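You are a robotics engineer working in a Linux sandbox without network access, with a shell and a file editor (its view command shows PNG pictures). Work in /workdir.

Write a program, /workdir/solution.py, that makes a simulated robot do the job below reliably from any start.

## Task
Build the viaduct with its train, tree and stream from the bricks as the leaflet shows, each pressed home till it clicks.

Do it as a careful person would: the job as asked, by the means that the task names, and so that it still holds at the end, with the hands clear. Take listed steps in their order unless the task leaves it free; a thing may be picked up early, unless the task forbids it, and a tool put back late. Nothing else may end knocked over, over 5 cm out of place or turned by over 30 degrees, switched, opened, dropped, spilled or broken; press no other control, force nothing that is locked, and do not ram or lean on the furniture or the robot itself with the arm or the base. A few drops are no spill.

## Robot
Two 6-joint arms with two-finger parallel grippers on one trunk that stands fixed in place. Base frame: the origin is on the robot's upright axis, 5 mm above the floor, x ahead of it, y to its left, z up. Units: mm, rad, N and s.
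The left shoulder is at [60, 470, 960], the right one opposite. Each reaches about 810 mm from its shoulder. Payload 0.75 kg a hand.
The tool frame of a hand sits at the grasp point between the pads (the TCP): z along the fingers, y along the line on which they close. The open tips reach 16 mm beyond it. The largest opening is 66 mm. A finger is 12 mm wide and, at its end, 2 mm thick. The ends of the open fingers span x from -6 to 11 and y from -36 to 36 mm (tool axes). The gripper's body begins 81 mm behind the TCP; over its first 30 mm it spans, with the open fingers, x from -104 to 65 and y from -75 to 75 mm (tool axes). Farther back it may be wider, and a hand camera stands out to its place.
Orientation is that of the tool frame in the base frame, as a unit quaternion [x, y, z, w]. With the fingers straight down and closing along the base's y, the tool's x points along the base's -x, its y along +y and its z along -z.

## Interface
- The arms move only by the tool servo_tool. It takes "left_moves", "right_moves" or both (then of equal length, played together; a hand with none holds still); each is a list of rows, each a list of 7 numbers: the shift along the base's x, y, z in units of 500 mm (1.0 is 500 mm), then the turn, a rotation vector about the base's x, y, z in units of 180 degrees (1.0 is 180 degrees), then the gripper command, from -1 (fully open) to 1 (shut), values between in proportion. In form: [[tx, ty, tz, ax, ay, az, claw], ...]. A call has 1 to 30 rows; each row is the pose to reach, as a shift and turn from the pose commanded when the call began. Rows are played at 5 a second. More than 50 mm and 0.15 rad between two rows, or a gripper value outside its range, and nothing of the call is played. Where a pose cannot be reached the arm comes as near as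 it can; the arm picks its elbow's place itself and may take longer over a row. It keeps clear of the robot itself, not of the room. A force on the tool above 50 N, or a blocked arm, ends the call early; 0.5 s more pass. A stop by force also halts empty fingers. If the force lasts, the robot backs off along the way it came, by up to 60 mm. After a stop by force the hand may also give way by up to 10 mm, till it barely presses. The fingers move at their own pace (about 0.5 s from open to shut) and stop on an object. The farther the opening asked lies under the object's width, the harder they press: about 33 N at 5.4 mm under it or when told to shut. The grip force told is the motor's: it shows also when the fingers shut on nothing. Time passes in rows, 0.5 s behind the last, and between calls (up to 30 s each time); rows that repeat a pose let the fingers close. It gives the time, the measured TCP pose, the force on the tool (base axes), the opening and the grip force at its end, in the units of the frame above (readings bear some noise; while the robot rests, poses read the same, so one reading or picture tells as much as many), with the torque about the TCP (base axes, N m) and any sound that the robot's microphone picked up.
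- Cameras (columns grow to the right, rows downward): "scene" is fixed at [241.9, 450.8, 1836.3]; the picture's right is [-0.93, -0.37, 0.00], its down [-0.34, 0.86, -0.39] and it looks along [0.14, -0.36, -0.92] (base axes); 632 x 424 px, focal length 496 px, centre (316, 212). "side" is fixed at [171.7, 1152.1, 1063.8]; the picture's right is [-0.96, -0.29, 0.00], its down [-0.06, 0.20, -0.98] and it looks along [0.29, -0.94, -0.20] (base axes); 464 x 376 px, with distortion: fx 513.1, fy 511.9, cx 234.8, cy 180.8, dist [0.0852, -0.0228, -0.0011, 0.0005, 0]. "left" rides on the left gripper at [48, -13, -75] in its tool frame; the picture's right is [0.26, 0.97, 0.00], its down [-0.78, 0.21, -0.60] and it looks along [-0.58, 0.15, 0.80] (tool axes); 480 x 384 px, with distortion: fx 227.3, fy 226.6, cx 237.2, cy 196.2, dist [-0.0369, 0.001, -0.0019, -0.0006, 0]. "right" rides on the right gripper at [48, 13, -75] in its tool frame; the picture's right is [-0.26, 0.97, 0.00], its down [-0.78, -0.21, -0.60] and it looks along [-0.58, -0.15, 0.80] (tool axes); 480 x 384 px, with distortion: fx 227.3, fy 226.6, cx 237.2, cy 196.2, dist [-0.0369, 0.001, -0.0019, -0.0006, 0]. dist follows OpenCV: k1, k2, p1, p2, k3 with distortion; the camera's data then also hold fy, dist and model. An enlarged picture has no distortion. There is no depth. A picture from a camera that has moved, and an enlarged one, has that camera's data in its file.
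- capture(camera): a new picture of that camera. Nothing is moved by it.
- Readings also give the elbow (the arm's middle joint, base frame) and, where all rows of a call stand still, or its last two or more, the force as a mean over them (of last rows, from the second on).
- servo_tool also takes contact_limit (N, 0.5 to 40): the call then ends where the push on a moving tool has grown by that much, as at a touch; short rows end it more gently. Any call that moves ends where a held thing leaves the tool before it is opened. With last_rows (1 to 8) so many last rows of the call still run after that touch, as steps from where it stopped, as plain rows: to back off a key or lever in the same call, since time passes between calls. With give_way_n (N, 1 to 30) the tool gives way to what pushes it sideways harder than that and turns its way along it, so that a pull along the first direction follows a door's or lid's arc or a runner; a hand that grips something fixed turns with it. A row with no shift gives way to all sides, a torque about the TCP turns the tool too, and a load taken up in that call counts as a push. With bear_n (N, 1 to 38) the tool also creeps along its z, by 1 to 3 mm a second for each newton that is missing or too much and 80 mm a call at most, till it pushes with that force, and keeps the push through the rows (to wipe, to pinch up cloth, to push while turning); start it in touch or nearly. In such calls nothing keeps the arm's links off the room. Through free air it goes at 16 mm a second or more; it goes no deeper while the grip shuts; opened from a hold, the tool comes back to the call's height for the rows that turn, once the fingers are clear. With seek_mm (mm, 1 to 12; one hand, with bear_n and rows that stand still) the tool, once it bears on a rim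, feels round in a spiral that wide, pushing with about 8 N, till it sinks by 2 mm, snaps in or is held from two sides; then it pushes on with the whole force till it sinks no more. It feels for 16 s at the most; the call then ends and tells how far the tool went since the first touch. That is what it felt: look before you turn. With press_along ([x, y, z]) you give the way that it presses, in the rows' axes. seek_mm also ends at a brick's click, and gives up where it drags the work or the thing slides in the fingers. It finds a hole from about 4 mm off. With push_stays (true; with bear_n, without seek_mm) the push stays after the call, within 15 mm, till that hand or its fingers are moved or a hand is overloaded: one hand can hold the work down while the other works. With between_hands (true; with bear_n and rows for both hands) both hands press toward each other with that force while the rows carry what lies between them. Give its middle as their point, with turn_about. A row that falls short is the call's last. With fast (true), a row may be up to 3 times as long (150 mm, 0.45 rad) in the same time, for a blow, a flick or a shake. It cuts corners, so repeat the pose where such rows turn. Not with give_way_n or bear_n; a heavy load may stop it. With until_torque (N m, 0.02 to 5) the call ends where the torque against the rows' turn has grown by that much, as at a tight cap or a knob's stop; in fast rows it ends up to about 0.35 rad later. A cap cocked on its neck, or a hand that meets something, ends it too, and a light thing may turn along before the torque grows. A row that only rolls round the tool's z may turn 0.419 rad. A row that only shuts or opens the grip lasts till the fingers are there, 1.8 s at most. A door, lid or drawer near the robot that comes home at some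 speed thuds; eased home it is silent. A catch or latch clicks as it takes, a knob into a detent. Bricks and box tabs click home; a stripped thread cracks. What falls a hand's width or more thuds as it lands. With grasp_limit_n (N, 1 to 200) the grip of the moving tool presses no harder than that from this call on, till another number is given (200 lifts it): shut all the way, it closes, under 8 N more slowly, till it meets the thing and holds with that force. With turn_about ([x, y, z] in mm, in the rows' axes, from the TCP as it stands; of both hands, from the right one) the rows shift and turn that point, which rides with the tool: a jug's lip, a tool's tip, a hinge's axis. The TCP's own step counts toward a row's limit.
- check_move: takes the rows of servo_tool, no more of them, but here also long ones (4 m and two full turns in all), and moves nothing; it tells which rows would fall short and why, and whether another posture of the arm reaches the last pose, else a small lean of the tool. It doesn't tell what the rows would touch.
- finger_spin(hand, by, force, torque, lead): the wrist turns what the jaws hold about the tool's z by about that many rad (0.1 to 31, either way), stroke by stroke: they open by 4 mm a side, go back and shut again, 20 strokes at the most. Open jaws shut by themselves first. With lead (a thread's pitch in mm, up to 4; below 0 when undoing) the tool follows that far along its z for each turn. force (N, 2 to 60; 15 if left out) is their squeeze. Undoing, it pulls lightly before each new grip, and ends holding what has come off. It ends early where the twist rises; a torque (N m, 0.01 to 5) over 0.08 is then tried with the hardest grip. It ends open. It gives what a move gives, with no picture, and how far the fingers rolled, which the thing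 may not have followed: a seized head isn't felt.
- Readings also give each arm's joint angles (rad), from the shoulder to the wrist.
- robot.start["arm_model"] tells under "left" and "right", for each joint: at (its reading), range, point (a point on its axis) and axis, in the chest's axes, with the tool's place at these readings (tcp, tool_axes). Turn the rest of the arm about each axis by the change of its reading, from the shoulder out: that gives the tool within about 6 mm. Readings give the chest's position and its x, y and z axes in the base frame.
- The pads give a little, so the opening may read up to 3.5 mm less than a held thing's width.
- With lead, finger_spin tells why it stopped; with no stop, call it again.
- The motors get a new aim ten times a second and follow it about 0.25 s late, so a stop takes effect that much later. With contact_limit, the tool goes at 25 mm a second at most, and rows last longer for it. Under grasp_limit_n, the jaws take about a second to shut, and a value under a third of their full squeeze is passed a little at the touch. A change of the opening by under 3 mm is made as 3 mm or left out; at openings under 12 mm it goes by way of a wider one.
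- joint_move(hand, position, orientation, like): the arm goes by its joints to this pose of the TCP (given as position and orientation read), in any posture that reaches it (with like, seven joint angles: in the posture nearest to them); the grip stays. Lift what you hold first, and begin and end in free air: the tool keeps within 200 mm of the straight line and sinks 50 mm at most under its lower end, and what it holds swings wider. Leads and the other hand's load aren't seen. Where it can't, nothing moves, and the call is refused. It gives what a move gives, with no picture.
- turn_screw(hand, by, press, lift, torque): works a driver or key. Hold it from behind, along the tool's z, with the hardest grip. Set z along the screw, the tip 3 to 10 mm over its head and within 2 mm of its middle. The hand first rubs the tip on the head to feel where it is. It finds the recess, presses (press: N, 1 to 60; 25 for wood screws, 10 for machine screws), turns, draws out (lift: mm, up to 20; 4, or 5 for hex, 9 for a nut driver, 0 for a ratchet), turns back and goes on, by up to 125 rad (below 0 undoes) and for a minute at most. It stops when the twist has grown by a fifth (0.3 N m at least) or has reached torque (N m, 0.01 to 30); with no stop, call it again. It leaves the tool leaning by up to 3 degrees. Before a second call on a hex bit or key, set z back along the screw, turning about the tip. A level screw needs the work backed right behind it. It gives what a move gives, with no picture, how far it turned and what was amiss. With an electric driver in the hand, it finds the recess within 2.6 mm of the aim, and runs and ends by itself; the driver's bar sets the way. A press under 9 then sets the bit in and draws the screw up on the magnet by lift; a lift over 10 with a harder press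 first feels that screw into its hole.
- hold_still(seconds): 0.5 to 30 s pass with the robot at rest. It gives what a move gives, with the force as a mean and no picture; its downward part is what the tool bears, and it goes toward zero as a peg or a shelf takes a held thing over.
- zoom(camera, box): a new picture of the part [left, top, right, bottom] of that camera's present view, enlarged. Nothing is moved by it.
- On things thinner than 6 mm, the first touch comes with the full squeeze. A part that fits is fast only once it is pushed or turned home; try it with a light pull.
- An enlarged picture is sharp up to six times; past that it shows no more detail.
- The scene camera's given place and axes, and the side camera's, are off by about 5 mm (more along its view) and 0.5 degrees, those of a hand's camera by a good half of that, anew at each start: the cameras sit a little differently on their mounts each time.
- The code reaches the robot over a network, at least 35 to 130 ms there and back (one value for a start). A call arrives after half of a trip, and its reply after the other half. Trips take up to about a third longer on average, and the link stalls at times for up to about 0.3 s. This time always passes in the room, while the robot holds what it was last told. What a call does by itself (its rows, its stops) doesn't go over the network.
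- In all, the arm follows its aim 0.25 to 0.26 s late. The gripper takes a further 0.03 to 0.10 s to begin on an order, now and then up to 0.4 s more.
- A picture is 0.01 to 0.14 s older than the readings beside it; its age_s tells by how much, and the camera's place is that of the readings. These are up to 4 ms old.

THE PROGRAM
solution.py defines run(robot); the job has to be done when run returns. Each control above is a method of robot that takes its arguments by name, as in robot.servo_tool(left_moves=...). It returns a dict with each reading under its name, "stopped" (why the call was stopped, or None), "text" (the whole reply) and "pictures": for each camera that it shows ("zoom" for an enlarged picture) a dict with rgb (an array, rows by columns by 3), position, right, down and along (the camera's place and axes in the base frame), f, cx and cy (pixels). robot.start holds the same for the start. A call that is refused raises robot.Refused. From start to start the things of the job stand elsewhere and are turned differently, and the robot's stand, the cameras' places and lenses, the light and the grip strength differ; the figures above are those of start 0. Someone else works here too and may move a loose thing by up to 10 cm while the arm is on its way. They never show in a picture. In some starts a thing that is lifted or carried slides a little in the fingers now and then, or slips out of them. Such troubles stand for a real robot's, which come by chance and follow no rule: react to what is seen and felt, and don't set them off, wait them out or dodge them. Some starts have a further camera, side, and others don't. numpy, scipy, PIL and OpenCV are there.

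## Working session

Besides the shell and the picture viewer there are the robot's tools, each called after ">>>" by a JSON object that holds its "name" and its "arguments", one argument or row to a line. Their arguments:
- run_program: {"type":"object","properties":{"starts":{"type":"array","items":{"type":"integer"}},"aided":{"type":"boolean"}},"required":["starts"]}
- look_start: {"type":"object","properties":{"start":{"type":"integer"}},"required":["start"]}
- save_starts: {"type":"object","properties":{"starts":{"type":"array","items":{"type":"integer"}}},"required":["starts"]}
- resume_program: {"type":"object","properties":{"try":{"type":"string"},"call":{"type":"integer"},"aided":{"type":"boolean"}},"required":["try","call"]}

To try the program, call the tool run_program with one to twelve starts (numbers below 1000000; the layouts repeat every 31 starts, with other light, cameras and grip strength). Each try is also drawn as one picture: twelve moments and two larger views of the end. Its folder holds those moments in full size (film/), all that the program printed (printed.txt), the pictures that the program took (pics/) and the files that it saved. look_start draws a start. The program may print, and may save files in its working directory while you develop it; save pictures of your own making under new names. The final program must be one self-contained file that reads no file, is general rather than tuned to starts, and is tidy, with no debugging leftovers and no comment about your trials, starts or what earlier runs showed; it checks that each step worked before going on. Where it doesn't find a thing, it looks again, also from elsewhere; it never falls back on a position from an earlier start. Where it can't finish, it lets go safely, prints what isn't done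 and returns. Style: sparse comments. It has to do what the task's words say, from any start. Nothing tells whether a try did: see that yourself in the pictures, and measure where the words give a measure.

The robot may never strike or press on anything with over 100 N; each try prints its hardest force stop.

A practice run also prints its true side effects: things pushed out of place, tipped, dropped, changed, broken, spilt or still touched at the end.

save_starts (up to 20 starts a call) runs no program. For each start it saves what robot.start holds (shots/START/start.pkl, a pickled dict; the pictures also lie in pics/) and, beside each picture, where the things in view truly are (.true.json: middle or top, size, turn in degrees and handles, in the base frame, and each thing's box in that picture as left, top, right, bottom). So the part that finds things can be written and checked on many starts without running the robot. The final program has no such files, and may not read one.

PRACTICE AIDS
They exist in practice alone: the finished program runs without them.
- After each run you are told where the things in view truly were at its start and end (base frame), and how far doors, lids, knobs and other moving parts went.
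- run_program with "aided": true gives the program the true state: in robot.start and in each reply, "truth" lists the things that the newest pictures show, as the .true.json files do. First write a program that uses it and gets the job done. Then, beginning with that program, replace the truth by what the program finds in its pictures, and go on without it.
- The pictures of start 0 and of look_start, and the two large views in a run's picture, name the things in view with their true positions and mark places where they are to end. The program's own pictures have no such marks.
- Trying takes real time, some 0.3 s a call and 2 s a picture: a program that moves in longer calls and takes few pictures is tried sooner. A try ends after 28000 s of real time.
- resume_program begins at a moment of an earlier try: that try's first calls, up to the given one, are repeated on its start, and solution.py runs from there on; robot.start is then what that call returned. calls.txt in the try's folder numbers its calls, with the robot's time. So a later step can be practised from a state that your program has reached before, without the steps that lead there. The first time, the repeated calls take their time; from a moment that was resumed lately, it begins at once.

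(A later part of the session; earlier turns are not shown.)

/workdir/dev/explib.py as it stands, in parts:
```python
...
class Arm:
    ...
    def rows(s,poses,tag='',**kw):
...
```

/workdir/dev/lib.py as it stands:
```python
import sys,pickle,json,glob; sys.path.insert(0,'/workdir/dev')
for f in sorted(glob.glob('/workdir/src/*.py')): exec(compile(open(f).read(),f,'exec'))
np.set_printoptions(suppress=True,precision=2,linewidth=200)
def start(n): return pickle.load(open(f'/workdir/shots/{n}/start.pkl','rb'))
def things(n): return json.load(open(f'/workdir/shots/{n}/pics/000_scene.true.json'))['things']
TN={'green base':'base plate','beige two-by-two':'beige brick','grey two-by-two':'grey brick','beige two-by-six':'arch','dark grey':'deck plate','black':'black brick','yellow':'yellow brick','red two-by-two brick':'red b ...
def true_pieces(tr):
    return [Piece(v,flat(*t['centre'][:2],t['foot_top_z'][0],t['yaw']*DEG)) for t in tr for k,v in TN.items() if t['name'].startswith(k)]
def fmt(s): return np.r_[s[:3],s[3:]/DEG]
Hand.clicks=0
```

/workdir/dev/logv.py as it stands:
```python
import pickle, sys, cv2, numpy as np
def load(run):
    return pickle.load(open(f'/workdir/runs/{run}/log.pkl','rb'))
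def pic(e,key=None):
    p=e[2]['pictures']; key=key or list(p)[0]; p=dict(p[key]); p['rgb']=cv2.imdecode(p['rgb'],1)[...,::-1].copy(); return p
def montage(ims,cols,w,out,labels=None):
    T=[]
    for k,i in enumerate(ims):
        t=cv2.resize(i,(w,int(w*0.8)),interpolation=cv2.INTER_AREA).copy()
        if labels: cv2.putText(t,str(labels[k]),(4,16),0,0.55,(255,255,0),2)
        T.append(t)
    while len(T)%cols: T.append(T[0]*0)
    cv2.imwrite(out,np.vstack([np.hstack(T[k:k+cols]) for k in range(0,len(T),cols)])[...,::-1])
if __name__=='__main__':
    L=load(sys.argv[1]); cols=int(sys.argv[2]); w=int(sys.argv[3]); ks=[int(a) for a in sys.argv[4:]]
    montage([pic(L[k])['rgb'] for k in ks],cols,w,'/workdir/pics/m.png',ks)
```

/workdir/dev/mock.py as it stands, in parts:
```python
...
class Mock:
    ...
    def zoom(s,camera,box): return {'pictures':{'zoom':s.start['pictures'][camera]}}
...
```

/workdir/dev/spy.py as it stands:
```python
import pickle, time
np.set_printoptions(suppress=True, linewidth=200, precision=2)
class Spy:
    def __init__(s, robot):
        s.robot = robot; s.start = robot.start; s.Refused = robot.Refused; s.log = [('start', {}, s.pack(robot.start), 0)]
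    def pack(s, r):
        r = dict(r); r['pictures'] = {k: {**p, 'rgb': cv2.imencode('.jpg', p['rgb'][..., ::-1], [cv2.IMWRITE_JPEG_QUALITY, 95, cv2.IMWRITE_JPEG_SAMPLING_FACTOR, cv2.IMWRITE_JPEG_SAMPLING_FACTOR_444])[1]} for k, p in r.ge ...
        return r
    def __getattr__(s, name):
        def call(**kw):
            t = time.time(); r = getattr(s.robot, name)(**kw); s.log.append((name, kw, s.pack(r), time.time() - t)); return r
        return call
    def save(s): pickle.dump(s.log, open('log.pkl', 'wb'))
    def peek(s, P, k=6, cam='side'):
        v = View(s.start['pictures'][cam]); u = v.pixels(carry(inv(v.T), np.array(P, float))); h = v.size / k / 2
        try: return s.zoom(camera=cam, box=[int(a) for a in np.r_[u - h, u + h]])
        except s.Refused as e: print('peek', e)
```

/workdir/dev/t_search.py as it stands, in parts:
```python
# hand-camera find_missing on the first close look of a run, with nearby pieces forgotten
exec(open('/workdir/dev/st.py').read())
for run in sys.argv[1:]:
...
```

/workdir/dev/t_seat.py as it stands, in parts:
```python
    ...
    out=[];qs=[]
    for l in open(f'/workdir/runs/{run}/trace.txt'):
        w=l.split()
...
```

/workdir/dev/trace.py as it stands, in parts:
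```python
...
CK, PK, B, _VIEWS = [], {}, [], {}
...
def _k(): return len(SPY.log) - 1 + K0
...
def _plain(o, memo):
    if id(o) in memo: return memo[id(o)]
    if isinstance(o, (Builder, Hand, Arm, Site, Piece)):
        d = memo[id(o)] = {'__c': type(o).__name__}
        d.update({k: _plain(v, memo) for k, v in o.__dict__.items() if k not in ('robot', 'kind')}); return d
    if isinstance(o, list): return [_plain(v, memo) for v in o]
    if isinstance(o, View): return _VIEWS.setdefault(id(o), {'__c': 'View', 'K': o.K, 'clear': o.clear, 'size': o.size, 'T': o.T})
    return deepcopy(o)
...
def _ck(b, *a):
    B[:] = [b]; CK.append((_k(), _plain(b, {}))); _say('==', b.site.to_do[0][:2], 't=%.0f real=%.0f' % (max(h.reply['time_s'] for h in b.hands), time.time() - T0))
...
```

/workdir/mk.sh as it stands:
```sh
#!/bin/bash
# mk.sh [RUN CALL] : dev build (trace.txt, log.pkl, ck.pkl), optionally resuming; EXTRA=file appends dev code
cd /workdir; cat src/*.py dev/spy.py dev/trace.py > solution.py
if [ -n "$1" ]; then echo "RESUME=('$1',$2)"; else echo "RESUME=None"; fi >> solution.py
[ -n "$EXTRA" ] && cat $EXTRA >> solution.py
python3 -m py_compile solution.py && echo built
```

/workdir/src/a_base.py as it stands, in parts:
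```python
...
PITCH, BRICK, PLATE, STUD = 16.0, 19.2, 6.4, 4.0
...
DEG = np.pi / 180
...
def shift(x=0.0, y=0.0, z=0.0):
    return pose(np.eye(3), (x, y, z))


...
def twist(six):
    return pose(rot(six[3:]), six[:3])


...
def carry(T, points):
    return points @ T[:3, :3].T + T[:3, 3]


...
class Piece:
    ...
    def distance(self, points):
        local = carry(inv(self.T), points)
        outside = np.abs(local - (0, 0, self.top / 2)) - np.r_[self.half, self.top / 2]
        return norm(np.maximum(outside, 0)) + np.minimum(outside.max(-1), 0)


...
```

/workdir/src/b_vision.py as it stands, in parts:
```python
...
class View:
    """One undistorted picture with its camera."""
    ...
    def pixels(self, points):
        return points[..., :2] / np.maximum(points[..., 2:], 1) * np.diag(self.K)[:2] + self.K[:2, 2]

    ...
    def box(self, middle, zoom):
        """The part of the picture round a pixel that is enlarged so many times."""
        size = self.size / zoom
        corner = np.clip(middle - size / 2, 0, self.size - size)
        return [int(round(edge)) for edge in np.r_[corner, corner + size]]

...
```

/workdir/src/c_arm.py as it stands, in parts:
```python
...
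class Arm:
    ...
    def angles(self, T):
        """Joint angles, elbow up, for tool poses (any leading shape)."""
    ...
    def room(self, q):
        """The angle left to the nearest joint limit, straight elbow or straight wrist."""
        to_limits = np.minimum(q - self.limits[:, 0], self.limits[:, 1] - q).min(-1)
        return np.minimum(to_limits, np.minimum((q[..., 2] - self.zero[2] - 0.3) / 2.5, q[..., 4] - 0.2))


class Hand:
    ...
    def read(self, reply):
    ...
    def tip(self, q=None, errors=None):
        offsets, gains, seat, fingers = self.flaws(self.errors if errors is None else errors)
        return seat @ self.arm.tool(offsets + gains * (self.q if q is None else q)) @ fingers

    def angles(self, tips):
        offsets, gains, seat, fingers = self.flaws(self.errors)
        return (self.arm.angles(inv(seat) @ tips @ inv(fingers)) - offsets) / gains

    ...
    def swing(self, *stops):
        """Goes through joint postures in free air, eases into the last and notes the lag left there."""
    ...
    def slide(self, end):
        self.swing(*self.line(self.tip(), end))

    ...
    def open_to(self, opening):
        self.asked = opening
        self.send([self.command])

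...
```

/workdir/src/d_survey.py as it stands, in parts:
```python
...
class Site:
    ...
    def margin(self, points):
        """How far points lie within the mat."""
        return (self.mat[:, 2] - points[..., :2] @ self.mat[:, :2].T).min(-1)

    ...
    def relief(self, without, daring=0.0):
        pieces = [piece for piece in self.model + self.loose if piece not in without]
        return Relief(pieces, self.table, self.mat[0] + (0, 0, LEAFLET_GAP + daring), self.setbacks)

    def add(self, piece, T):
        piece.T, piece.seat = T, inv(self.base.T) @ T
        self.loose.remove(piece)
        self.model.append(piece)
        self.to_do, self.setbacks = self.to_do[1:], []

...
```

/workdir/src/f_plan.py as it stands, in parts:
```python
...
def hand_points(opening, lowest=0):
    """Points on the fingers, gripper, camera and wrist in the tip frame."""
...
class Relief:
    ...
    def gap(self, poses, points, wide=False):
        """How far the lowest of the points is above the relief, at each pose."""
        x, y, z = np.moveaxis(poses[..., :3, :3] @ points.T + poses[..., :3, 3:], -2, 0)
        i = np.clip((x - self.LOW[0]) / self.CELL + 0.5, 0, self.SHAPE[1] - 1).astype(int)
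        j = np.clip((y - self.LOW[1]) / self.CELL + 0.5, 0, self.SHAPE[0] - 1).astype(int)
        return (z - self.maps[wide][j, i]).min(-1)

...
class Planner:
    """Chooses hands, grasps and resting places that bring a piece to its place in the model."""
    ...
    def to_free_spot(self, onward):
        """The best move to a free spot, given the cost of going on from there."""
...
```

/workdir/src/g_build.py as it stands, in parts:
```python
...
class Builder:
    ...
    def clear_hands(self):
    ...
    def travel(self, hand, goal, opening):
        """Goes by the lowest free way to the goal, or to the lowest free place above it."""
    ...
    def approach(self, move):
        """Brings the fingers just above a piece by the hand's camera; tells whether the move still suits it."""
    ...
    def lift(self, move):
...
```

>>> {"name": "run_program", "arguments": {
  "starts": [76,68,70,77,81,84],
  "aided": true
}}

```text
start 76: the program ran to its end; ended at 826 s after 628 calls; force stops 0; side effects: none; picture: runs/024_start76/film.png
truly, at the start (base frame, mm): green base plate middle [456.0, 150.0, 746.0], turned -99.0 degrees; beige two-by-two brick middle [606.0, 415.0, 753.0], turned 0.0 degrees; beige two-by-two brick middle [299.0, -171.0, 753.0], turned -61.0 degrees; beige two-by-two brick middle [443.0, -5.0, 753.0], turned -110.0 degrees; grey two-by-two brick middle [546.0, 150.0, 753.0], turned -156.0 degrees; grey two-by-two brick middle [524.0, -206.0, 753.0], turned 123.0 degrees; grey two-by-two brick middle [592.0, 10.0, 753.0], turned 30.0 degrees; beige two-by-six arch brick middle [406.0, -194.0, 753.0], turned -12.0 degrees; beige two-by-six arch brick middle [344.0, 150.0, 753.0], turned 73.0 degrees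; dark grey two-by-four building plate middle [533.0, 418.0, 746.0], turned 60.0 degrees; dark grey two-by-four building plate middle [472.0, 395.0, 746.0], turned -101.0 degrees; dark grey two-by-four building plate middle [379.0, 293.0, 746.0], turned -12.0 degrees; black two-by-four brick middle [336.0, -94.0, 753.0], turned 116.0 degrees; yellow two-by-three brick middle [413.0, 411.0, 753.0], turned -95.0 degrees; red two-by-two brick middle [583.0, -232.0, 753.0], turned -50.0 degrees; red two-by-two sloped brick middle [572.0, 306.0, 753.0], turned 33.0 degrees
truly, at the end (base frame, mm): green base plate middle [451.0, 154.0, 746.0], turned -97.0 degrees; beige two-by-two brick middle [478.0, 247.0, 759.0], turned -7.0 degrees; beige two-by-two brick middle [455.0, 57.0, 759.0], turned 173.0 degrees; beige two-by-two brick middle [467.0, 152.0, 759.0], turned -97.0 degrees; grey two-by-two brick middle [478.0, 247.0, 778.0], turned 173.0 degrees; grey two-by-two brick middle [467.0, 152.0, 778.0], turned 83.0 degrees; grey two-by-two brick middle [455.0, 57.0, 778.0], turned 83.0 degrees; beige two-by-six arch brick middle [461.0, 104.0, 797.0], turned -97.0 degrees; beige two-by-six arch brick middle [472.0, 200.0, 797.0], turned -97.0 degrees; dark grey two-by-four building plate middle [466.0, 152.0, 810.0], turned 83.0 degrees; dark grey two-by-four building plate middle [459.0, 89.0, 810.0], turned -97.0 degrees; dark grey two-by-four building plate middle [474.0, 216.0, 810.0], turned -97.0 degrees; black two-by-four brick middle [465.0, 136.0, 823.0], turned 83.0 degrees; yellow two-by-three brick middle [473.0, 208.0, 823.0], turned 83.0 degrees; red two-by-two brick middle [466.0, 152.0, 842.0], turned -97.0 degrees; red two-by-two sloped brick middle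 [463.0, 120.0, 842.0], turned -97.0 degrees
While setting the beige brick in place: the base plate is not where it was. Looking again.
While setting the grey brick in place: no studs where the grey brick should be. Looking again.

start 68: the program ran to its end; ended at 630 s after 729 calls; force stops 0; side effects: none; picture: runs/024_start68/film.png
truly, at the start (base frame, mm): green base plate middle [395.0, 207.0, 747.0], turned 72.0 degrees; beige two-by-two brick middle [602.0, 364.0, 753.0], turned -157.0 degrees; beige two-by-two brick middle [376.0, 30.0, 753.0], turned -11.0 degrees; beige two-by-two brick middle [555.0, -153.0, 753.0], turned 74.0 degrees; grey two-by-two brick middle [618.0, 98.0, 753.0], turned 53.0 degrees; grey two-by-two brick middle [439.0, -14.0, 753.0], turned -88.0 degrees; grey two-by-two brick middle [558.0, 136.0, 753.0], turned 172.0 degrees; beige two-by-six arch brick middle [372.0, -101.0, 753.0], turned -95.0 degrees; beige two-by-six arch brick middle [307.0, 28.0, 753.0], turned 88.0 degrees; dark grey two-by-four building plate middle [495.0, 426.0, 747.0], turned 86.0 degrees; dark grey two-by-four building plate middle [432.0, 432.0, 747.0], turned -99.0 degrees; dark grey two-by-four building plate middle [562.0, 436.0, 747.0], turned -17.0 degrees; black two-by-four brick middle [555.0, -79.0, 753.0], turned 105.0 degrees; yellow two-by-three brick middle [355.0, 377.0, 753.0], turned -19.0 degrees; red two-by-two brick middle [445.0, -90.0, 753.0], turned -14.0 degrees; red two-by-two sloped brick middle [612.0, 309.0, 753.0], turned 91.0 degrees
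truly, at the end (base frame, mm): green base plate middle [388.0, 213.0, 747.0], turned 69.0 degrees; beige two-by-two brick middle [373.0, 218.0, 760.0], turned 159.0 degrees; beige two-by-two brick middle [340.0, 128.0, 760.0], turned 159.0 degrees; beige two-by-two brick middle [407.0, 308.0, 760.0], turned -111.0 degrees; grey two-by-two brick middle [407.0, 308.0, 779.0], turned -21.0 degrees; grey two-by-two brick middle [373.0, 218.0, 779.0], turned 69.0 degrees; grey two-by-two brick middle [340.0, 128.0, 779.0], turned -111.0 degrees; beige two-by-six arch brick middle [390.0, 263.0, 798.0], turned -111.0 degrees; beige two-by-six arch brick middle [356.0, 173.0, 798.0], turned 69.0 degrees; dark grey two-by-four building plate middle [461.0, 307.0, 755.0], turned 30.0 degrees; dark grey two-by-four building plate middle [351.0, 158.0, 811.0], turned -111.0 degrees; dark grey two-by-four building plate middle [373.0, 218.0, 811.0], turned 69.0 degrees; black two-by-four brick middle [555.0, -79.0, 753.0], turned 105.0 degrees; yellow two-by-three brick middle [355.0, 377.0, 753.0], turned -19.0 degrees; red two-by-two brick middle [445.0, -90.0, 753.0], turned -14.0 degrees; red two-by-two sloped brick middle [612.0, 309.0, 753.0], turned 91.0 degrees
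While setting the grey brick in place: no studs where the grey brick should be. Looking again.
While setting the deck plate in place: stopped in row 9 (left hand): the held thing left the tool; the commanded pose is now the measured one. Looking again.
While setting the deck plate in place: none is seen within reach. Looking again.
While setting the deck plate in place: none is seen within reach. Looking again.
While setting the deck plate in place: none is seen within reach. Looking again.
While setting the deck plate in place: none is seen within reach. Looking again.
While setting the deck plate in place: none is seen within reach. Looking again.
While setting the deck plate in place: none is seen within reach. Looking again.
While setting the deck plate in place: none is seen within reach. Looking again.
EXC ~~~~~~~~~~^^
  File "solution.py", line 1722, in _r
    if NREC[0]>8: raise RuntimeError('too many troubles')
                  ^^^^^^^^^^^^^^^^^^^^^^^^^^^^^^^^^^^^^^^
RuntimeError: too many troubles

start 70: the program ran to its end; ended at 653 s after 511 calls; force stops 0; side effects: none; picture: runs/024_start70/film.png
truly, at the start (base frame, mm): green base plate middle [414.0, -39.0, 754.0], turned 77.0 degrees; beige two-by-two brick middle [389.0, 115.0, 760.0], turned -9.0 degrees; beige two-by-two brick middle [308.0, -298.0, 760.0], turned 59.0 degrees; beige two-by-two brick middle [533.0, -229.0, 760.0], turned -17.0 degrees; grey two-by-two brick middle [564.0, -4.0, 760.0], turned 24.0 degrees; grey two-by-two brick middle [550.0, -399.0, 760.0], turned 12.0 degrees; grey two-by-two brick middle [595.0, -178.0, 760.0], turned -45.0 degrees; beige two-by-six arch brick middle [365.0, -290.0, 760.0], turned -103.0 degrees; beige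 two-by-six arch brick middle [319.0, -215.0, 760.0], turned -105.0 degrees; dark grey two-by-four building plate middle [696.0, 181.0, 754.0], turned -45.0 degrees; dark grey two-by-four building plate middle [550.0, 264.0, 754.0], turned -24.0 degrees; dark grey two-by-four building plate middle [491.0, 134.0, 754.0], turned 45.0 degrees; black two-by-four brick middle [531.0, -297.0, 760.0], turned -86.0 degrees; yellow two-by-three brick middle [441.0, 252.0, 760.0], turned -101.0 degrees; red two-by-two brick middle [474.0, -382.0, 760.0], turned -60.0 degrees; red two-by-two sloped brick middle [391.0, 179.0, 760.0], turned 170.0 degrees
truly, at the end (base frame, mm): green base plate middle [413.0, -21.0, 754.0], turned 75.0 degrees; beige two-by-two brick middle [454.0, 67.0, 766.0], turned 75.0 degrees; beige two-by-two brick middle [404.0, -118.0, 766.0], turned -105.0 degrees; beige two-by-two brick middle [429.0, -25.0, 766.0], turned -15.0 degrees; grey two-by-two brick middle [404.0, -118.0, 786.0], turned -15.0 degrees; grey two-by-two brick middle [429.0, -25.0, 786.0], turned 165.0 degrees; grey two-by-two brick middle [454.0, 67.0, 786.0], turned -15.0 degrees; beige two-by-six arch brick middle [416.0, -71.0, 805.0], turned 75.0 degrees; beige two-by-six arch brick middle [441.0, 21.0, 805.0], turned 75.0 degrees; dark grey two-by-four building plate middle [412.0, -87.0, 818.0], turned -105.0 degrees; dark grey two-by-four building plate middle [446.0, 37.0, 818.0], turned -105.0 degrees; dark grey two-by-four building plate middle [429.0, -25.0, 818.0], turned 75.0 degrees; black two-by-four brick middle [425.0, -41.0, 830.0], turned -105.0 degrees; yellow two-by-three brick middle [444.0, 29.0, 830.0], turned -105.0 degrees; red two-by-two brick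 middle [429.0, -25.0, 850.0], turned 75.0 degrees; red two-by-two sloped brick middle [420.0, -56.0, 850.0], turned -105.0 degrees

start 77: the program ran to its end; ended at 869 s after 644 calls; force stops 0; side effects: none; picture: runs/024_start77/film.png
truly, at the start (base frame, mm): green base plate middle [382.0, 186.0, 738.0], turned -180.0 degrees; beige two-by-two brick middle [408.0, 271.0, 745.0], turned -177.0 degrees; beige two-by-two brick middle [452.0, -134.0, 745.0], turned 91.0 degrees; beige two-by-two brick middle [549.0, 37.0, 745.0], turned -47.0 degrees; grey two-by-two brick middle [463.0, 55.0, 745.0], turned -46.0 degrees; grey two-by-two brick middle [525.0, -168.0, 745.0], turned 106.0 degrees; grey two-by-two brick middle [569.0, 225.0, 745.0], turned -87.0 degrees; beige two-by-six arch brick middle [594.0, -57.0, 745.0], turned 81.0 degrees; beige two-by-six arch brick middle [338.0, 37.0, 745.0], turned -15.0 degrees; dark grey two-by-four building plate middle [484.0, 367.0, 738.0], turned 4.0 degrees; dark grey two-by-four building plate middle [296.0, 472.0, 738.0], turned -1.0 degrees; dark grey two-by-four building plate middle [568.0, 398.0, 738.0], turned 94.0 degrees; black two-by-four brick middle [383.0, -155.0, 745.0], turned -155.0 degrees; yellow two-by-three brick middle [535.0, 465.0, 745.0], turned -161.0 degrees; red two-by-two brick middle [348.0, -81.0, 745.0], turned 166.0 degrees; red two-by-two sloped brick middle [267.0, 348.0, 745.0], turned 63.0 degrees
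truly, at the end (base frame, mm): green base plate middle [361.0, 198.0, 738.0], turned -179.0 degrees; beige two-by-two brick middle [265.0, 212.0, 751.0], turned -179.0 degrees; beige two-by-two brick middle [457.0, 215.0, 751.0], turned 91.0 degrees; beige two-by-two brick middle [361.0, 214.0, 751.0], turned -179.0 degrees; grey two-by-two brick middle [361.0, 214.0, 770.0], turned -179.0 degrees; grey two-by-two brick middle [457.0, 215.0, 770.0], turned -179.0 degrees; grey two-by-two brick middle [265.0, 212.0, 770.0], turned -179.0 degrees; beige two-by-six arch brick middle [409.0, 214.0, 790.0], turned 1.0 degrees; beige two-by-six arch brick middle [313.0, 213.0, 790.0], turned 1.0 degrees; dark grey two-by-four building plate middle [297.0, 213.0, 803.0], turned 1.0 degrees; dark grey two-by-four building plate middle [361.0, 214.0, 802.0], turned -179.0 degrees; dark grey two-by-four building plate middle [425.0, 214.0, 802.0], turned -179.0 degrees; black two-by-four brick middle [377.0, 214.0, 815.0], turned 1.0 degrees; yellow two-by-three brick middle [305.0, 213.0, 816.0], turned 1.0 degrees; red two-by-two brick middle [361.0, 214.0, 834.0], turned -179.0 degrees; red two-by-two sloped brick middle [393.0, 214.0, 835.0], turned 1.0 degrees
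While setting the blue plate in place: stopped in row 3 (left hand): the held thing left the tool; the commanded pose is now the measured one. Looking again.

start 81: the program ran to its end; ended at 714 s after 539 calls; force stops 0; side effects: none; picture: runs/024_start81/film.png
truly, at the start (base frame, mm): green base plate middle [359.0, 62.0, 749.0], turned 95.0 degrees; beige two-by-two brick middle [432.0, 225.0, 755.0], turned -108.0 degrees; beige two-by-two brick middle [392.0, -225.0, 755.0], turned -32.0 degrees; beige two-by-two brick middle [504.0, -52.0, 755.0], turned 98.0 degrees; grey two-by-two brick middle [498.0, 10.0, 755.0], turned -86.0 degrees; grey two-by-two brick middle [327.0, -252.0, 755.0], turned -157.0 degrees; grey two-by-two brick middle [564.0, 57.0, 755.0], turned 171.0 degrees; beige two-by-six arch brick middle [592.0, -85.0, 755.0], turned 72.0 degrees; beige two-by-six arch brick middle [322.0, -133.0, 755.0], turned -87.0 degrees; dark grey two-by-four building plate middle [412.0, 301.0, 749.0], turned -82.0 degrees; dark grey two-by-four building plate middle [468.0, 377.0, 749.0], turned -14.0 degrees; dark grey two-by-four building plate middle [564.0, 291.0, 749.0], turned -128.0 degrees; black two-by-four brick middle [508.0, -129.0, 755.0], turned 96.0 degrees; yellow two-by-three brick middle [291.0, 269.0, 755.0], turned 144.0 degrees; red two-by-two brick middle [612.0, -184.0, 755.0], turned -1.0 degrees; red two-by-two sloped brick middle [563.0, 368.0, 755.0], turned 85.0 degrees
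truly, at the end (base frame, mm): green base plate middle [360.0, 66.0, 749.0], turned 93.0 degrees; beige two-by-two brick middle [371.0, 163.0, 762.0], turned -87.0 degrees; beige two-by-two brick middle [376.0, 67.0, 761.0], turned 93.0 degrees; beige two-by-two brick middle [380.0, -29.0, 761.0], turned -177.0 degrees; grey two-by-two brick middle [371.0, 163.0, 781.0], turned 3.0 degrees; grey two-by-two brick middle [380.0, -29.0, 781.0], turned -177.0 degrees; grey two-by-two brick middle [376.0, 67.0, 781.0], turned 93.0 degrees; beige two-by-six arch brick middle [378.0, 19.0, 800.0], turned 93.0 degrees; beige two-by-six arch brick middle [373.0, 115.0, 800.0], turned -87.0 degrees; dark grey two-by-four building plate middle [376.0, 67.0, 813.0], turned -87.0 degrees; dark grey two-by-four building plate middle [373.0, 131.0, 813.0], turned -87.0 degrees; dark grey two-by-four building plate middle [379.0, 3.0, 813.0], turned 93.0 degrees; black two-by-four brick middle [377.0, 51.0, 825.0], turned 93.0 degrees; yellow two-by-three brick middle [373.0, 123.0, 826.0], turned -87.0 degrees; red two-by-two brick middle [376.0, 67.0, 845.0], turned 93.0 degrees; red two-by-two sloped brick middle [377.0, 35.0, 845.0], turned -87.0 degrees

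start 84: the program ran to its end; ended at 707 s after 538 calls; force stops 0; side effects: none; picture: runs/024_start84/film.png
truly, at the start (base frame, mm): green base plate middle [348.0, 182.0, 750.0], turned 98.0 degrees; beige two-by-two brick middle [506.0, 514.0, 756.0], turned 151.0 degrees; beige two-by-two brick middle [479.0, -101.0, 756.0], turned 12.0 degrees; beige two-by-two brick middle [586.0, 98.0, 756.0], turned 58.0 degrees; grey two-by-two brick middle [518.0, 134.0, 756.0], turned -77.0 degrees; grey two-by-two brick middle [397.0, -78.0, 756.0], turned -80.0 degrees; grey two-by-two brick middle [441.0, 248.0, 756.0], turned -175.0 degrees; beige two-by-six arch brick middle [336.0, -130.0, 756.0], turned -174.0 degrees; beige two-by-six arch brick middle [358.0, 23.0, 756.0], turned 26.0 degrees; dark grey two-by-four building plate middle [454.0, 427.0, 750.0], turned 63.0 degrees; dark grey two-by-four building plate middle [331.0, 464.0, 750.0], turned -86.0 degrees; dark grey two-by-four building plate middle [542.0, 390.0, 750.0], turned -175.0 degrees; black two-by-four brick middle [451.0, 58.0, 756.0], turned -87.0 degrees; yellow two-by-three brick middle [253.0, 462.0, 756.0], turned -160.0 degrees; red two-by-two brick middle [571.0, -80.0, 756.0], turned 104.0 degrees; red two-by-two sloped brick middle [383.0, 337.0, 756.0], turned 156.0 degrees
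truly, at the end (base frame, mm): green base plate middle [334.0, 196.0, 750.0], turned 99.0 degrees; beige two-by-two brick middle [332.0, 98.0, 763.0], turned -81.0 degrees; beige two-by-two brick middle [303.0, 288.0, 763.0], turned -81.0 degrees; beige two-by-two brick middle [318.0, 193.0, 763.0], turned -81.0 degrees; grey two-by-two brick middle [318.0, 193.0, 782.0], turned -81.0 degrees; grey two-by-two brick middle [303.0, 288.0, 782.0], turned 99.0 degrees; grey two-by-two brick middle [332.0, 98.0, 782.0], turned -81.0 degrees; beige two-by-six arch brick middle [311.0, 241.0, 801.0], turned -81.0 degrees; beige two-by-six arch brick middle [325.0, 146.0, 801.0], turned -81.0 degrees; dark grey two-by-four building plate middle [327.0, 130.0, 814.0], turned 99.0 degrees; dark grey two-by-four building plate middle [318.0, 193.0, 814.0], turned -81.0 degrees; dark grey two-by-four building plate middle [308.0, 256.0, 814.0], turned -81.0 degrees; black two-by-four brick middle [315.0, 209.0, 827.0], turned -81.0 degrees; yellow two-by-three brick middle [326.0, 138.0, 827.0], turned 99.0 degrees; red two-by-two brick middle [318.0, 193.0, 846.0], turned -81.0 degrees; red two-by-two sloped brick middle [313.0, 225.0, 846.0], turned 99.0 degrees
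While setting the blue plate in place: stopped in row 5 (left hand): the held thing left the tool; the commanded pose is now the measured one. Looking again.
```

```bash
cd /workdir; python3 dev/tr.py $(cd runs; ls -d 024_*); python3 dev/sv.py 024_start68:700 && python3 -c "
import cv2; a=cv2.imread('pics/m.png'); cv2.imwrite('pics/m.png',cv2.resize(a[300:650,200:700],None,fx=1.6,fy=1.6,interpolation=cv2.INTER_CUBIC))"
```

```text
--- 024_start68
 survey 19/19 | 14 5 R 4
#122 #124 T:no studs where the grey brick should be survey 16/16 | 4 7 7 6 6 4pf
#277 lift l deck plate c0.7 ln-0 o5 P24 o1 P30 o1 g2.8/0.4 P18 g2.5/0.9 !click P24 g1.3/0.7 |
#311 lift l deck plate c0.7 ln-0 !stopped in row 9 (left hand): the held thing left the tool; the commanded pose is now the measured o #317 T:stopped in row 9 (left hand): the held thing left  missing ['deck plate'] survey 8/9 missing ['deck plate'] missing ['deck plate'] missing ['deck plate'] missing ['deck plate'] missing ['deck plate'] missing ['deck plate'] |
#377 #377 T:none is seen within reach missing ['deck plate'] survey 8/9 missing ['deck plate'] missing ['deck plate'] missing ['deck plate'] missing ['deck plate'] missing ['deck plate'] missing ['deck plate'] | " " " " "
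#729 #729 T:none is seen within reach RuntimeError: too many troubles END real=1296 |
--- 024_start70
 survey 19/19 | 4 5 12pf 5 12 4 4 5 4 6 R 8 4 5pf 7 R 5 5
#412 drag l blue plate c8.6 ln35 |
#418 S(-7 -26 3 -0 0 -0) |
#420 drag l blue plate c1.3 ln10 | 11f 5
#482 drag r lime round c10.4 ln50 | 5 END real=1244
--- 024_start76
 missing ['white plate'] survey 18/19 #22 T:the fingers do not stand out |
#39 S(0 1 -0 -0 -6 -1) lift l beige c0.9 ln-0 o4 !click P18 g0.2/0.2 | 6pf
#92 lift r beige c8.5 ln28 o1 #102 T:the base plate is not where it was missing ['white plate'] survey 16/17 | R 4 4 R 5pf
#211 #215 T:no studs where the grey brick should be missing ['white plate'] survey 13/14 |
#239 lift l grey c4.8 ln-22 o10 !click P18 !pop g0.4/0.2 !click P18 g0.2/0.2 | 4 R 6 4 10 5 4 4 R 5 9
#487 drag r white plate c5.4 ln30 | R 5 10f 5 R 9 END real=1462
--- 024_start77
 survey 19/19 #30 T:the fingers do not stand out | R R 7 7 R 12pf 4
#175 lift l grey c0.9 ln-0 o4 !click P18 !pop g0.8/0.3 !click P18 g0.6/0.4 | R 6pf 7
#263 drag r arch c4.7 ln30 | R 10 4 4pf 15 5 R 5 7pf 6 5
#516 lift l blue plate c7.9 ln28 o2 !stopped in row 3 (left hand): the held thing left the tool; the commanded pose is now the measured o #527 T:stopped in row 3 (left hand): the held thing left  survey 3/3 | 12f 7pf 4 END real=1642
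--- 024_start81
 survey 19/19 | 4 11pf 4 9 8 4pf 5 8 5 14 9 4 5 6
#380 lift l red slope c5.0 ln-12 o7 !click P18 !pop g0.8/1.2 !click P18 g1.3/0.6 | 4 R 12f 8 9 END real=1365
--- 024_start84
 survey 19/19 | 6 6 R 6 4 4pf 4 8 R 5 4pf 7pf 4 8 4pf R 4 5 R 4pf
#433 lift l blue plate c4.8 ln20 !stopped in row 5 (left hand): the held thing left the tool; the commanded pose is now the measured o #439 T:stopped in row 5 (left hand): the held thing left  survey 3/3 | 10f 4pf 4 END real=1310
```

View /workdir/pics/m.png

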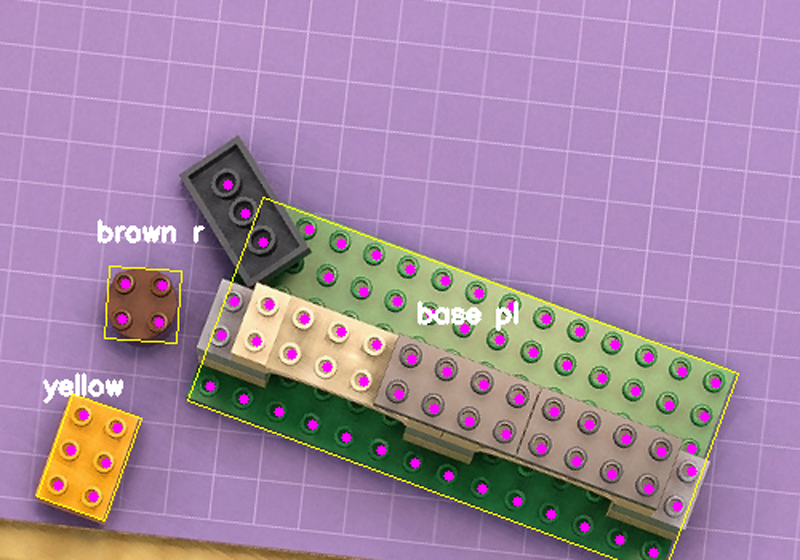

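```bash
cd /workdir && cat dev/calls.py; python3 dev/calls.py 024_start68 313 318; python3 dev/calls.py 024_start77 518 528; python3 dev/calls.py 024_start84 435 440; python3 dev/calls.py 024_start81 398 410
```

```text
import sys; sys.path.insert(0,'/workdir/dev')
from logv import *
L=load(sys.argv[1]); K0=int(sys.argv[4]) if len(sys.argv)>4 else 0
for k in range(int(sys.argv[2]),int(sys.argv[3])+1):
    e=L[k-K0]; r=e[2]
    if e[0]=='servo_tool':
        s='left' if 'left_moves' in e[1] else 'right'
        print(k,s,len(e[1][s+'_moves']),r[s+'_position'],'F',r[s+'_contact_force'],'w',r[s+'_gripper_width'],r[s+'_finger_force'],r.get('heard') or '',(r['stopped'] or '')[:60],'%.1fs'%e[3])
314 left 3 [493.7, 424.5, 759.8] F [-0.1, 0.2, 2.6] w 46.1 0.1   1.2s
315 left 1 [493.9, 424.2, 759.6] F [-1.8, -0.4, 3.2] w 30.7 33.0   4.5s
316 left 3 [495.9, 423.8, 798.1] F [2.6, -0.6, -3.5] w 30.7 33.2   2.9s
317 left 9 [397.5, 279.3, 849.2] F [0.0, 0.3, -0.6] w 0.0 25.0  stopped in row 9 (left hand): the held thing left the tool;  4.5s
318 left 3 [401.1, 275.7, 893.9] F [1.4, -0.1, -3.0] w 0.0 25.1   1.1s
519 left 4 [573.8, 299.0, 750.2] F [-6.2, 1.3, 2.3] w 45.8 0.0   1.5s
520 left 1 [575.0, 298.1, 750.6] F [-7.7, 1.8, 2.6] w 30.8 25.0   2.4s
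521 left 3 [574.6, 298.9, 788.0] F [8.0, -1.8, -3.9] w 30.8 24.9   3.2s
522 left 30 [318.0, 160.6, 908.0] F [1.4, -1.2, 1.3] w 30.8 25.2   9.3s
523 left 3 [317.3, 160.3, 884.2] F [1.1, -0.4, 2.0] w 30.8 25.5   2.4s
525 left 3 [318.1, 158.8, 869.8] F [-0.3, -1.2, 2.8] w 30.8 24.7   2.4s
527 left 3 [320.6, 159.7, 853.2] F [1.9, -1.4, -0.4] w 0.0 19.7  stopped in row 3 (left hand): the held thing left the tool;  2.7s
528 left 3 [323.5, 159.5, 898.0] F [0.7, -3.0, -2.9] w 0.0 19.5   0.9s
436 left 3 [545.9, 203.6, 769.2] F [-6.3, 4.5, 2.2] w 45.9 0.1   1.3s
437 left 1 [547.1, 202.8, 768.9] F [-2.8, 1.6, 3.9] w 30.7 31.6   2.3s
438 left 3 [546.3, 203.6, 802.9] F [1.6, -0.6, -3.2] w 30.7 31.4   2.4s
439 left 30 [541.3, 201.8, 902.8] F [4.4, -4.5, 1.1] w 0.0 20.8  stopped in row 5 (left hand): the held thing left the tool;  2.6s
440 left 3 [543.9, 200.8, 950.9] F [-7.4, 5.1, -2.4] w 0.0 21.1   1.1s
398 left 5 [380.0, 36.6, 863.0] F [0.2, -0.2, 6.1] w 30.7 23.2   3.9s
400 left 5 [378.1, 37.0, 861.7] F [0.6, 0.3, 3.7] w 30.7 22.5   4.0s
402 left 6 [377.7, 37.9, 860.3] F [-3.6, 3.0, -3.6] w 30.7 22.8 click  7.3s
403 left 1 [377.9, 37.8, 860.7] F [-0.3, 0.4, 0.6] w 40.6 0.0 pop  1.9s
404 left 3 [376.9, 38.1, 897.6] F [1.5, -0.9, -2.4] w 40.6 0.0   1.4s
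406 left 3 [376.4, 40.3, 882.6] F [3.1, -2.4, 1.5] w 0.0 15.7   1.4s
407 left 3 [377.4, 40.2, 872.1] F [0.3, -0.4, 2.3] w 0.0 15.0   1.1s
408 left 6 [377.3, 40.7, 870.9] F [-0.4, 0.5, 3.8] w 0.0 15.9 click  4.6s
409 left 3 [377.0, 40.7, 894.3] F [-0.6, -2.0, -3.6] w 0.0 15.6   2.0s
410 left 1 [377.4, 40.7, 896.8] F [3.2, -3.3, -2.1] w 40.0 0.1   1.0s
```

```bash
cd /workdir && grep -h -E "^#(51[6-9]|52[0-7]) " runs/024_start77/trace.txt | cut -c1-150; grep -h reach runs/024_start68/trace.txt | tail -1;  grep -h "^#436" runs/024_start84/trace.txt; cat > dev/t_slide.py <<'EOF'
# depth of the grip (piece top above tip end, at the pad) per lift; prints those that differ from nominal
exec(open('/workdir/dev/st.py').read())
for run in sys.argv[1:]:
    out=[]; cur=None; rows=[]
    for l in open(f'/workdir/runs/{run}/trace.txt'):
        w=l.replace('[',' ').replace(']',' ').split()
        if len(w)<2: continue
        if w[1]=='lift': cur=dict(k=w[0],name=' '.join(w[3:w.index('cost')]),lean=float(w[w.index('lean')+1]),h=[]); rows.append(cur)
        elif w[1]=='off': cur['h'].append([float(a) for a in w[w.index('hold')+1:][:3]])
        elif 'left the tool' in l and w[1]=='!': cur['slip']=int(w[0][1:])-int(cur['k'][1:])
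    for c in rows:
        a=c['lean']*DEG; p=Piece(c['name'],None); nom=(9 if p.height==BRICK else 2.4)+4.5*abs(np.sin(a))
        d=[x*np.sin(a)+z*np.cos(a)-nom for x,y,z in c['h']]
        if 'slip' in c or d and max(d)>2.6: out.append('%s %s %s%s'%(c['k'],c['name'][:5],'%.1f>%.1f'%(d[0],d[-1]) if d else '',' SLIP+%d'%c['slip'] if 'slip' in c else ''))
    print(run,*out,sep=' | ')
EOF
python3 dev/t_slide.py $(cd runs; ls -d 02[1234]_*)
```

```text
#516   gap 1.2/0.3 sh 1.08
#516 == ('blue plate', 4) t=714 real=1387
#518   sight blue plate [0.2 0.  0. ] hand [ 0.   0.1 -0.1]
#518 lift left:place blue plate cost 7.9 [581. 295.] -74 lean 28 -> [317. 167. 737.]
#519   reach [0.5 0.4 1.1]
#524   off [ -5.04   2.14 119.87  -0.3   -0.48   0.77] hold [2.9 0.1 5.3] sh 0.82 base [364.5 191.4] F 2.0
#526   off [ -6.54   1.72 106.01   0.33  -0.03  -0.29] hold [3.  0.1 5.1] sh 0.83 base [364.7 191.2] F 2.8
#527   ! None stopped in row 3 (left hand): the held thing left the tool; the commanded pose is now the measured one
#527 TROUBLE stopped in row 3 (left hand): the held thing left the tool; the commanded pose is now the measured one
#729 TROUBLE none is seen within reach
#436   reach [0.3 1.6 0.3]
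021_start33 | #388 red b 3.6>3.8
021_start48
021_start57 | #563 red s -1.0>-0.6
021_start61
022_start69
022_start70 | #135 grey  2.7>2.6
022_start72
022_start75
022_start77 | #200 grey   SLIP+3
022_start79 | #100 grey  2.5>2.6
022_start82 | #38 beige 4.6>4.7 | #135 grey  3.1>3.2 | #330 black 3.0>2.8
022_start86
023_start67 | #226 deck   SLIP+3 | #406 red b 5.3>5.0 | #523 blue  3.1>2.1
023_start68
023_start73 | #132 grey  2.5>2.4
023_start76
023_start78 | #364 black 6.7>6.1
023_start80
023_start81
023_start83 | #87 beige 2.7>0.6
023_start84 | #29 beige 3.2>3.3 | #157 grey  2.9>2.5 | #379 black 3.1>3.1 | #563 lime  3.4>3.5
023_start85
023_start87
023_start89
024_start68 | #313 deck   SLIP+4
024_start70
024_start76 | #413 black 3.0>2.9 | #442 red b 4.3>4.3
024_start77 | #159 grey  4.6>4.5 | #518 blue  1.5>1.4 SLIP+9
024_start81
024_start84 | #435 blue   SLIP+4
```

```bash
cd /workdir; cat > dev/x_drop.py <<'EOF'
def _drop_build(b):
    site=b.site; rng=np.random.default_rng(1); _ck(b)
    order=sorted(site.loose,key=lambda p:p.T[1,3]); seen=set()
    for p in order:
        if p.name in seen or site.margin(p.T[:2,3])<25: continue
        pl=Planner(site,b.hands,p,p); m=pl.to_free_spot(lambda s:300/site.margin(s[:,:2,3])+sum(30/(1+q.distance(s[:,:3,3])) for q in site.loose+site.model if q is not p))
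        if not m: continue
        try:
            if not b.approach(m): continue
            b.lift(m); h=m.hand; seen.add(p.name)
            b.travel(h,shift(z=75)@m.end@inv(h.hold),0)
            opts=[h.tip()@twist((0,0,0,*(rng.uniform(1.0,1.9 if p.height<10 else 1.5)*np.array([np.cos(a),np.sin(a)])),0)) for a in rng.uniform(0,6.3,200)]
            rel=site.relief([p]); opts=[T for T in opts if h.arm.room(h.angles(T))>.1 and abs(h.angles(T)[3])<1.7 and rel.gap(T,hand_points(66),True)>3]
            if opts: h.swing(h.angles(opts[0] if p.height>10 else min(opts,key=lambda T:(T@h.hold)[2,2])))
            h.held=None; p.T=m.end; p.top=45; h.open_to(60); h.slide(shift(z=40)@h.tip())
        except Trouble: b.clear_hands()
    b.clear_hands(); PK[_k()+1]=_plain(b,{})
    ov=View(b.robot.capture(camera='scene')['pictures']['scene']); px=ov.pixels(carry(inv(ov.T),np.c_[site.spots,np.full(len(site.spots),site.table)]))
    step=ov.size/5/2.2
    for c in np.unique((px-px.min(0))//step,axis=0): b.robot.zoom(camera='scene',box=ov.box(px.min(0)+(c+.5)*step,5))
Builder.build=_drop_build
EOF
EXTRA=dev/x_drop.py ./mk.sh && python3 dev/mock.py 3 2>&1 | tail -5; grep -c lift /tmp/mock/trace.txt
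```

```text
built
EXC = getattr(s.robot, name)(**kw); s.log.append((name, kw, s.pack(r), time.time() - t)); return r
                         ~~~~~~~^^^^^^^^^^^^^^^
AttributeError: 'Mock' object has no attribute 'capture'

3 sim time 249
9
```

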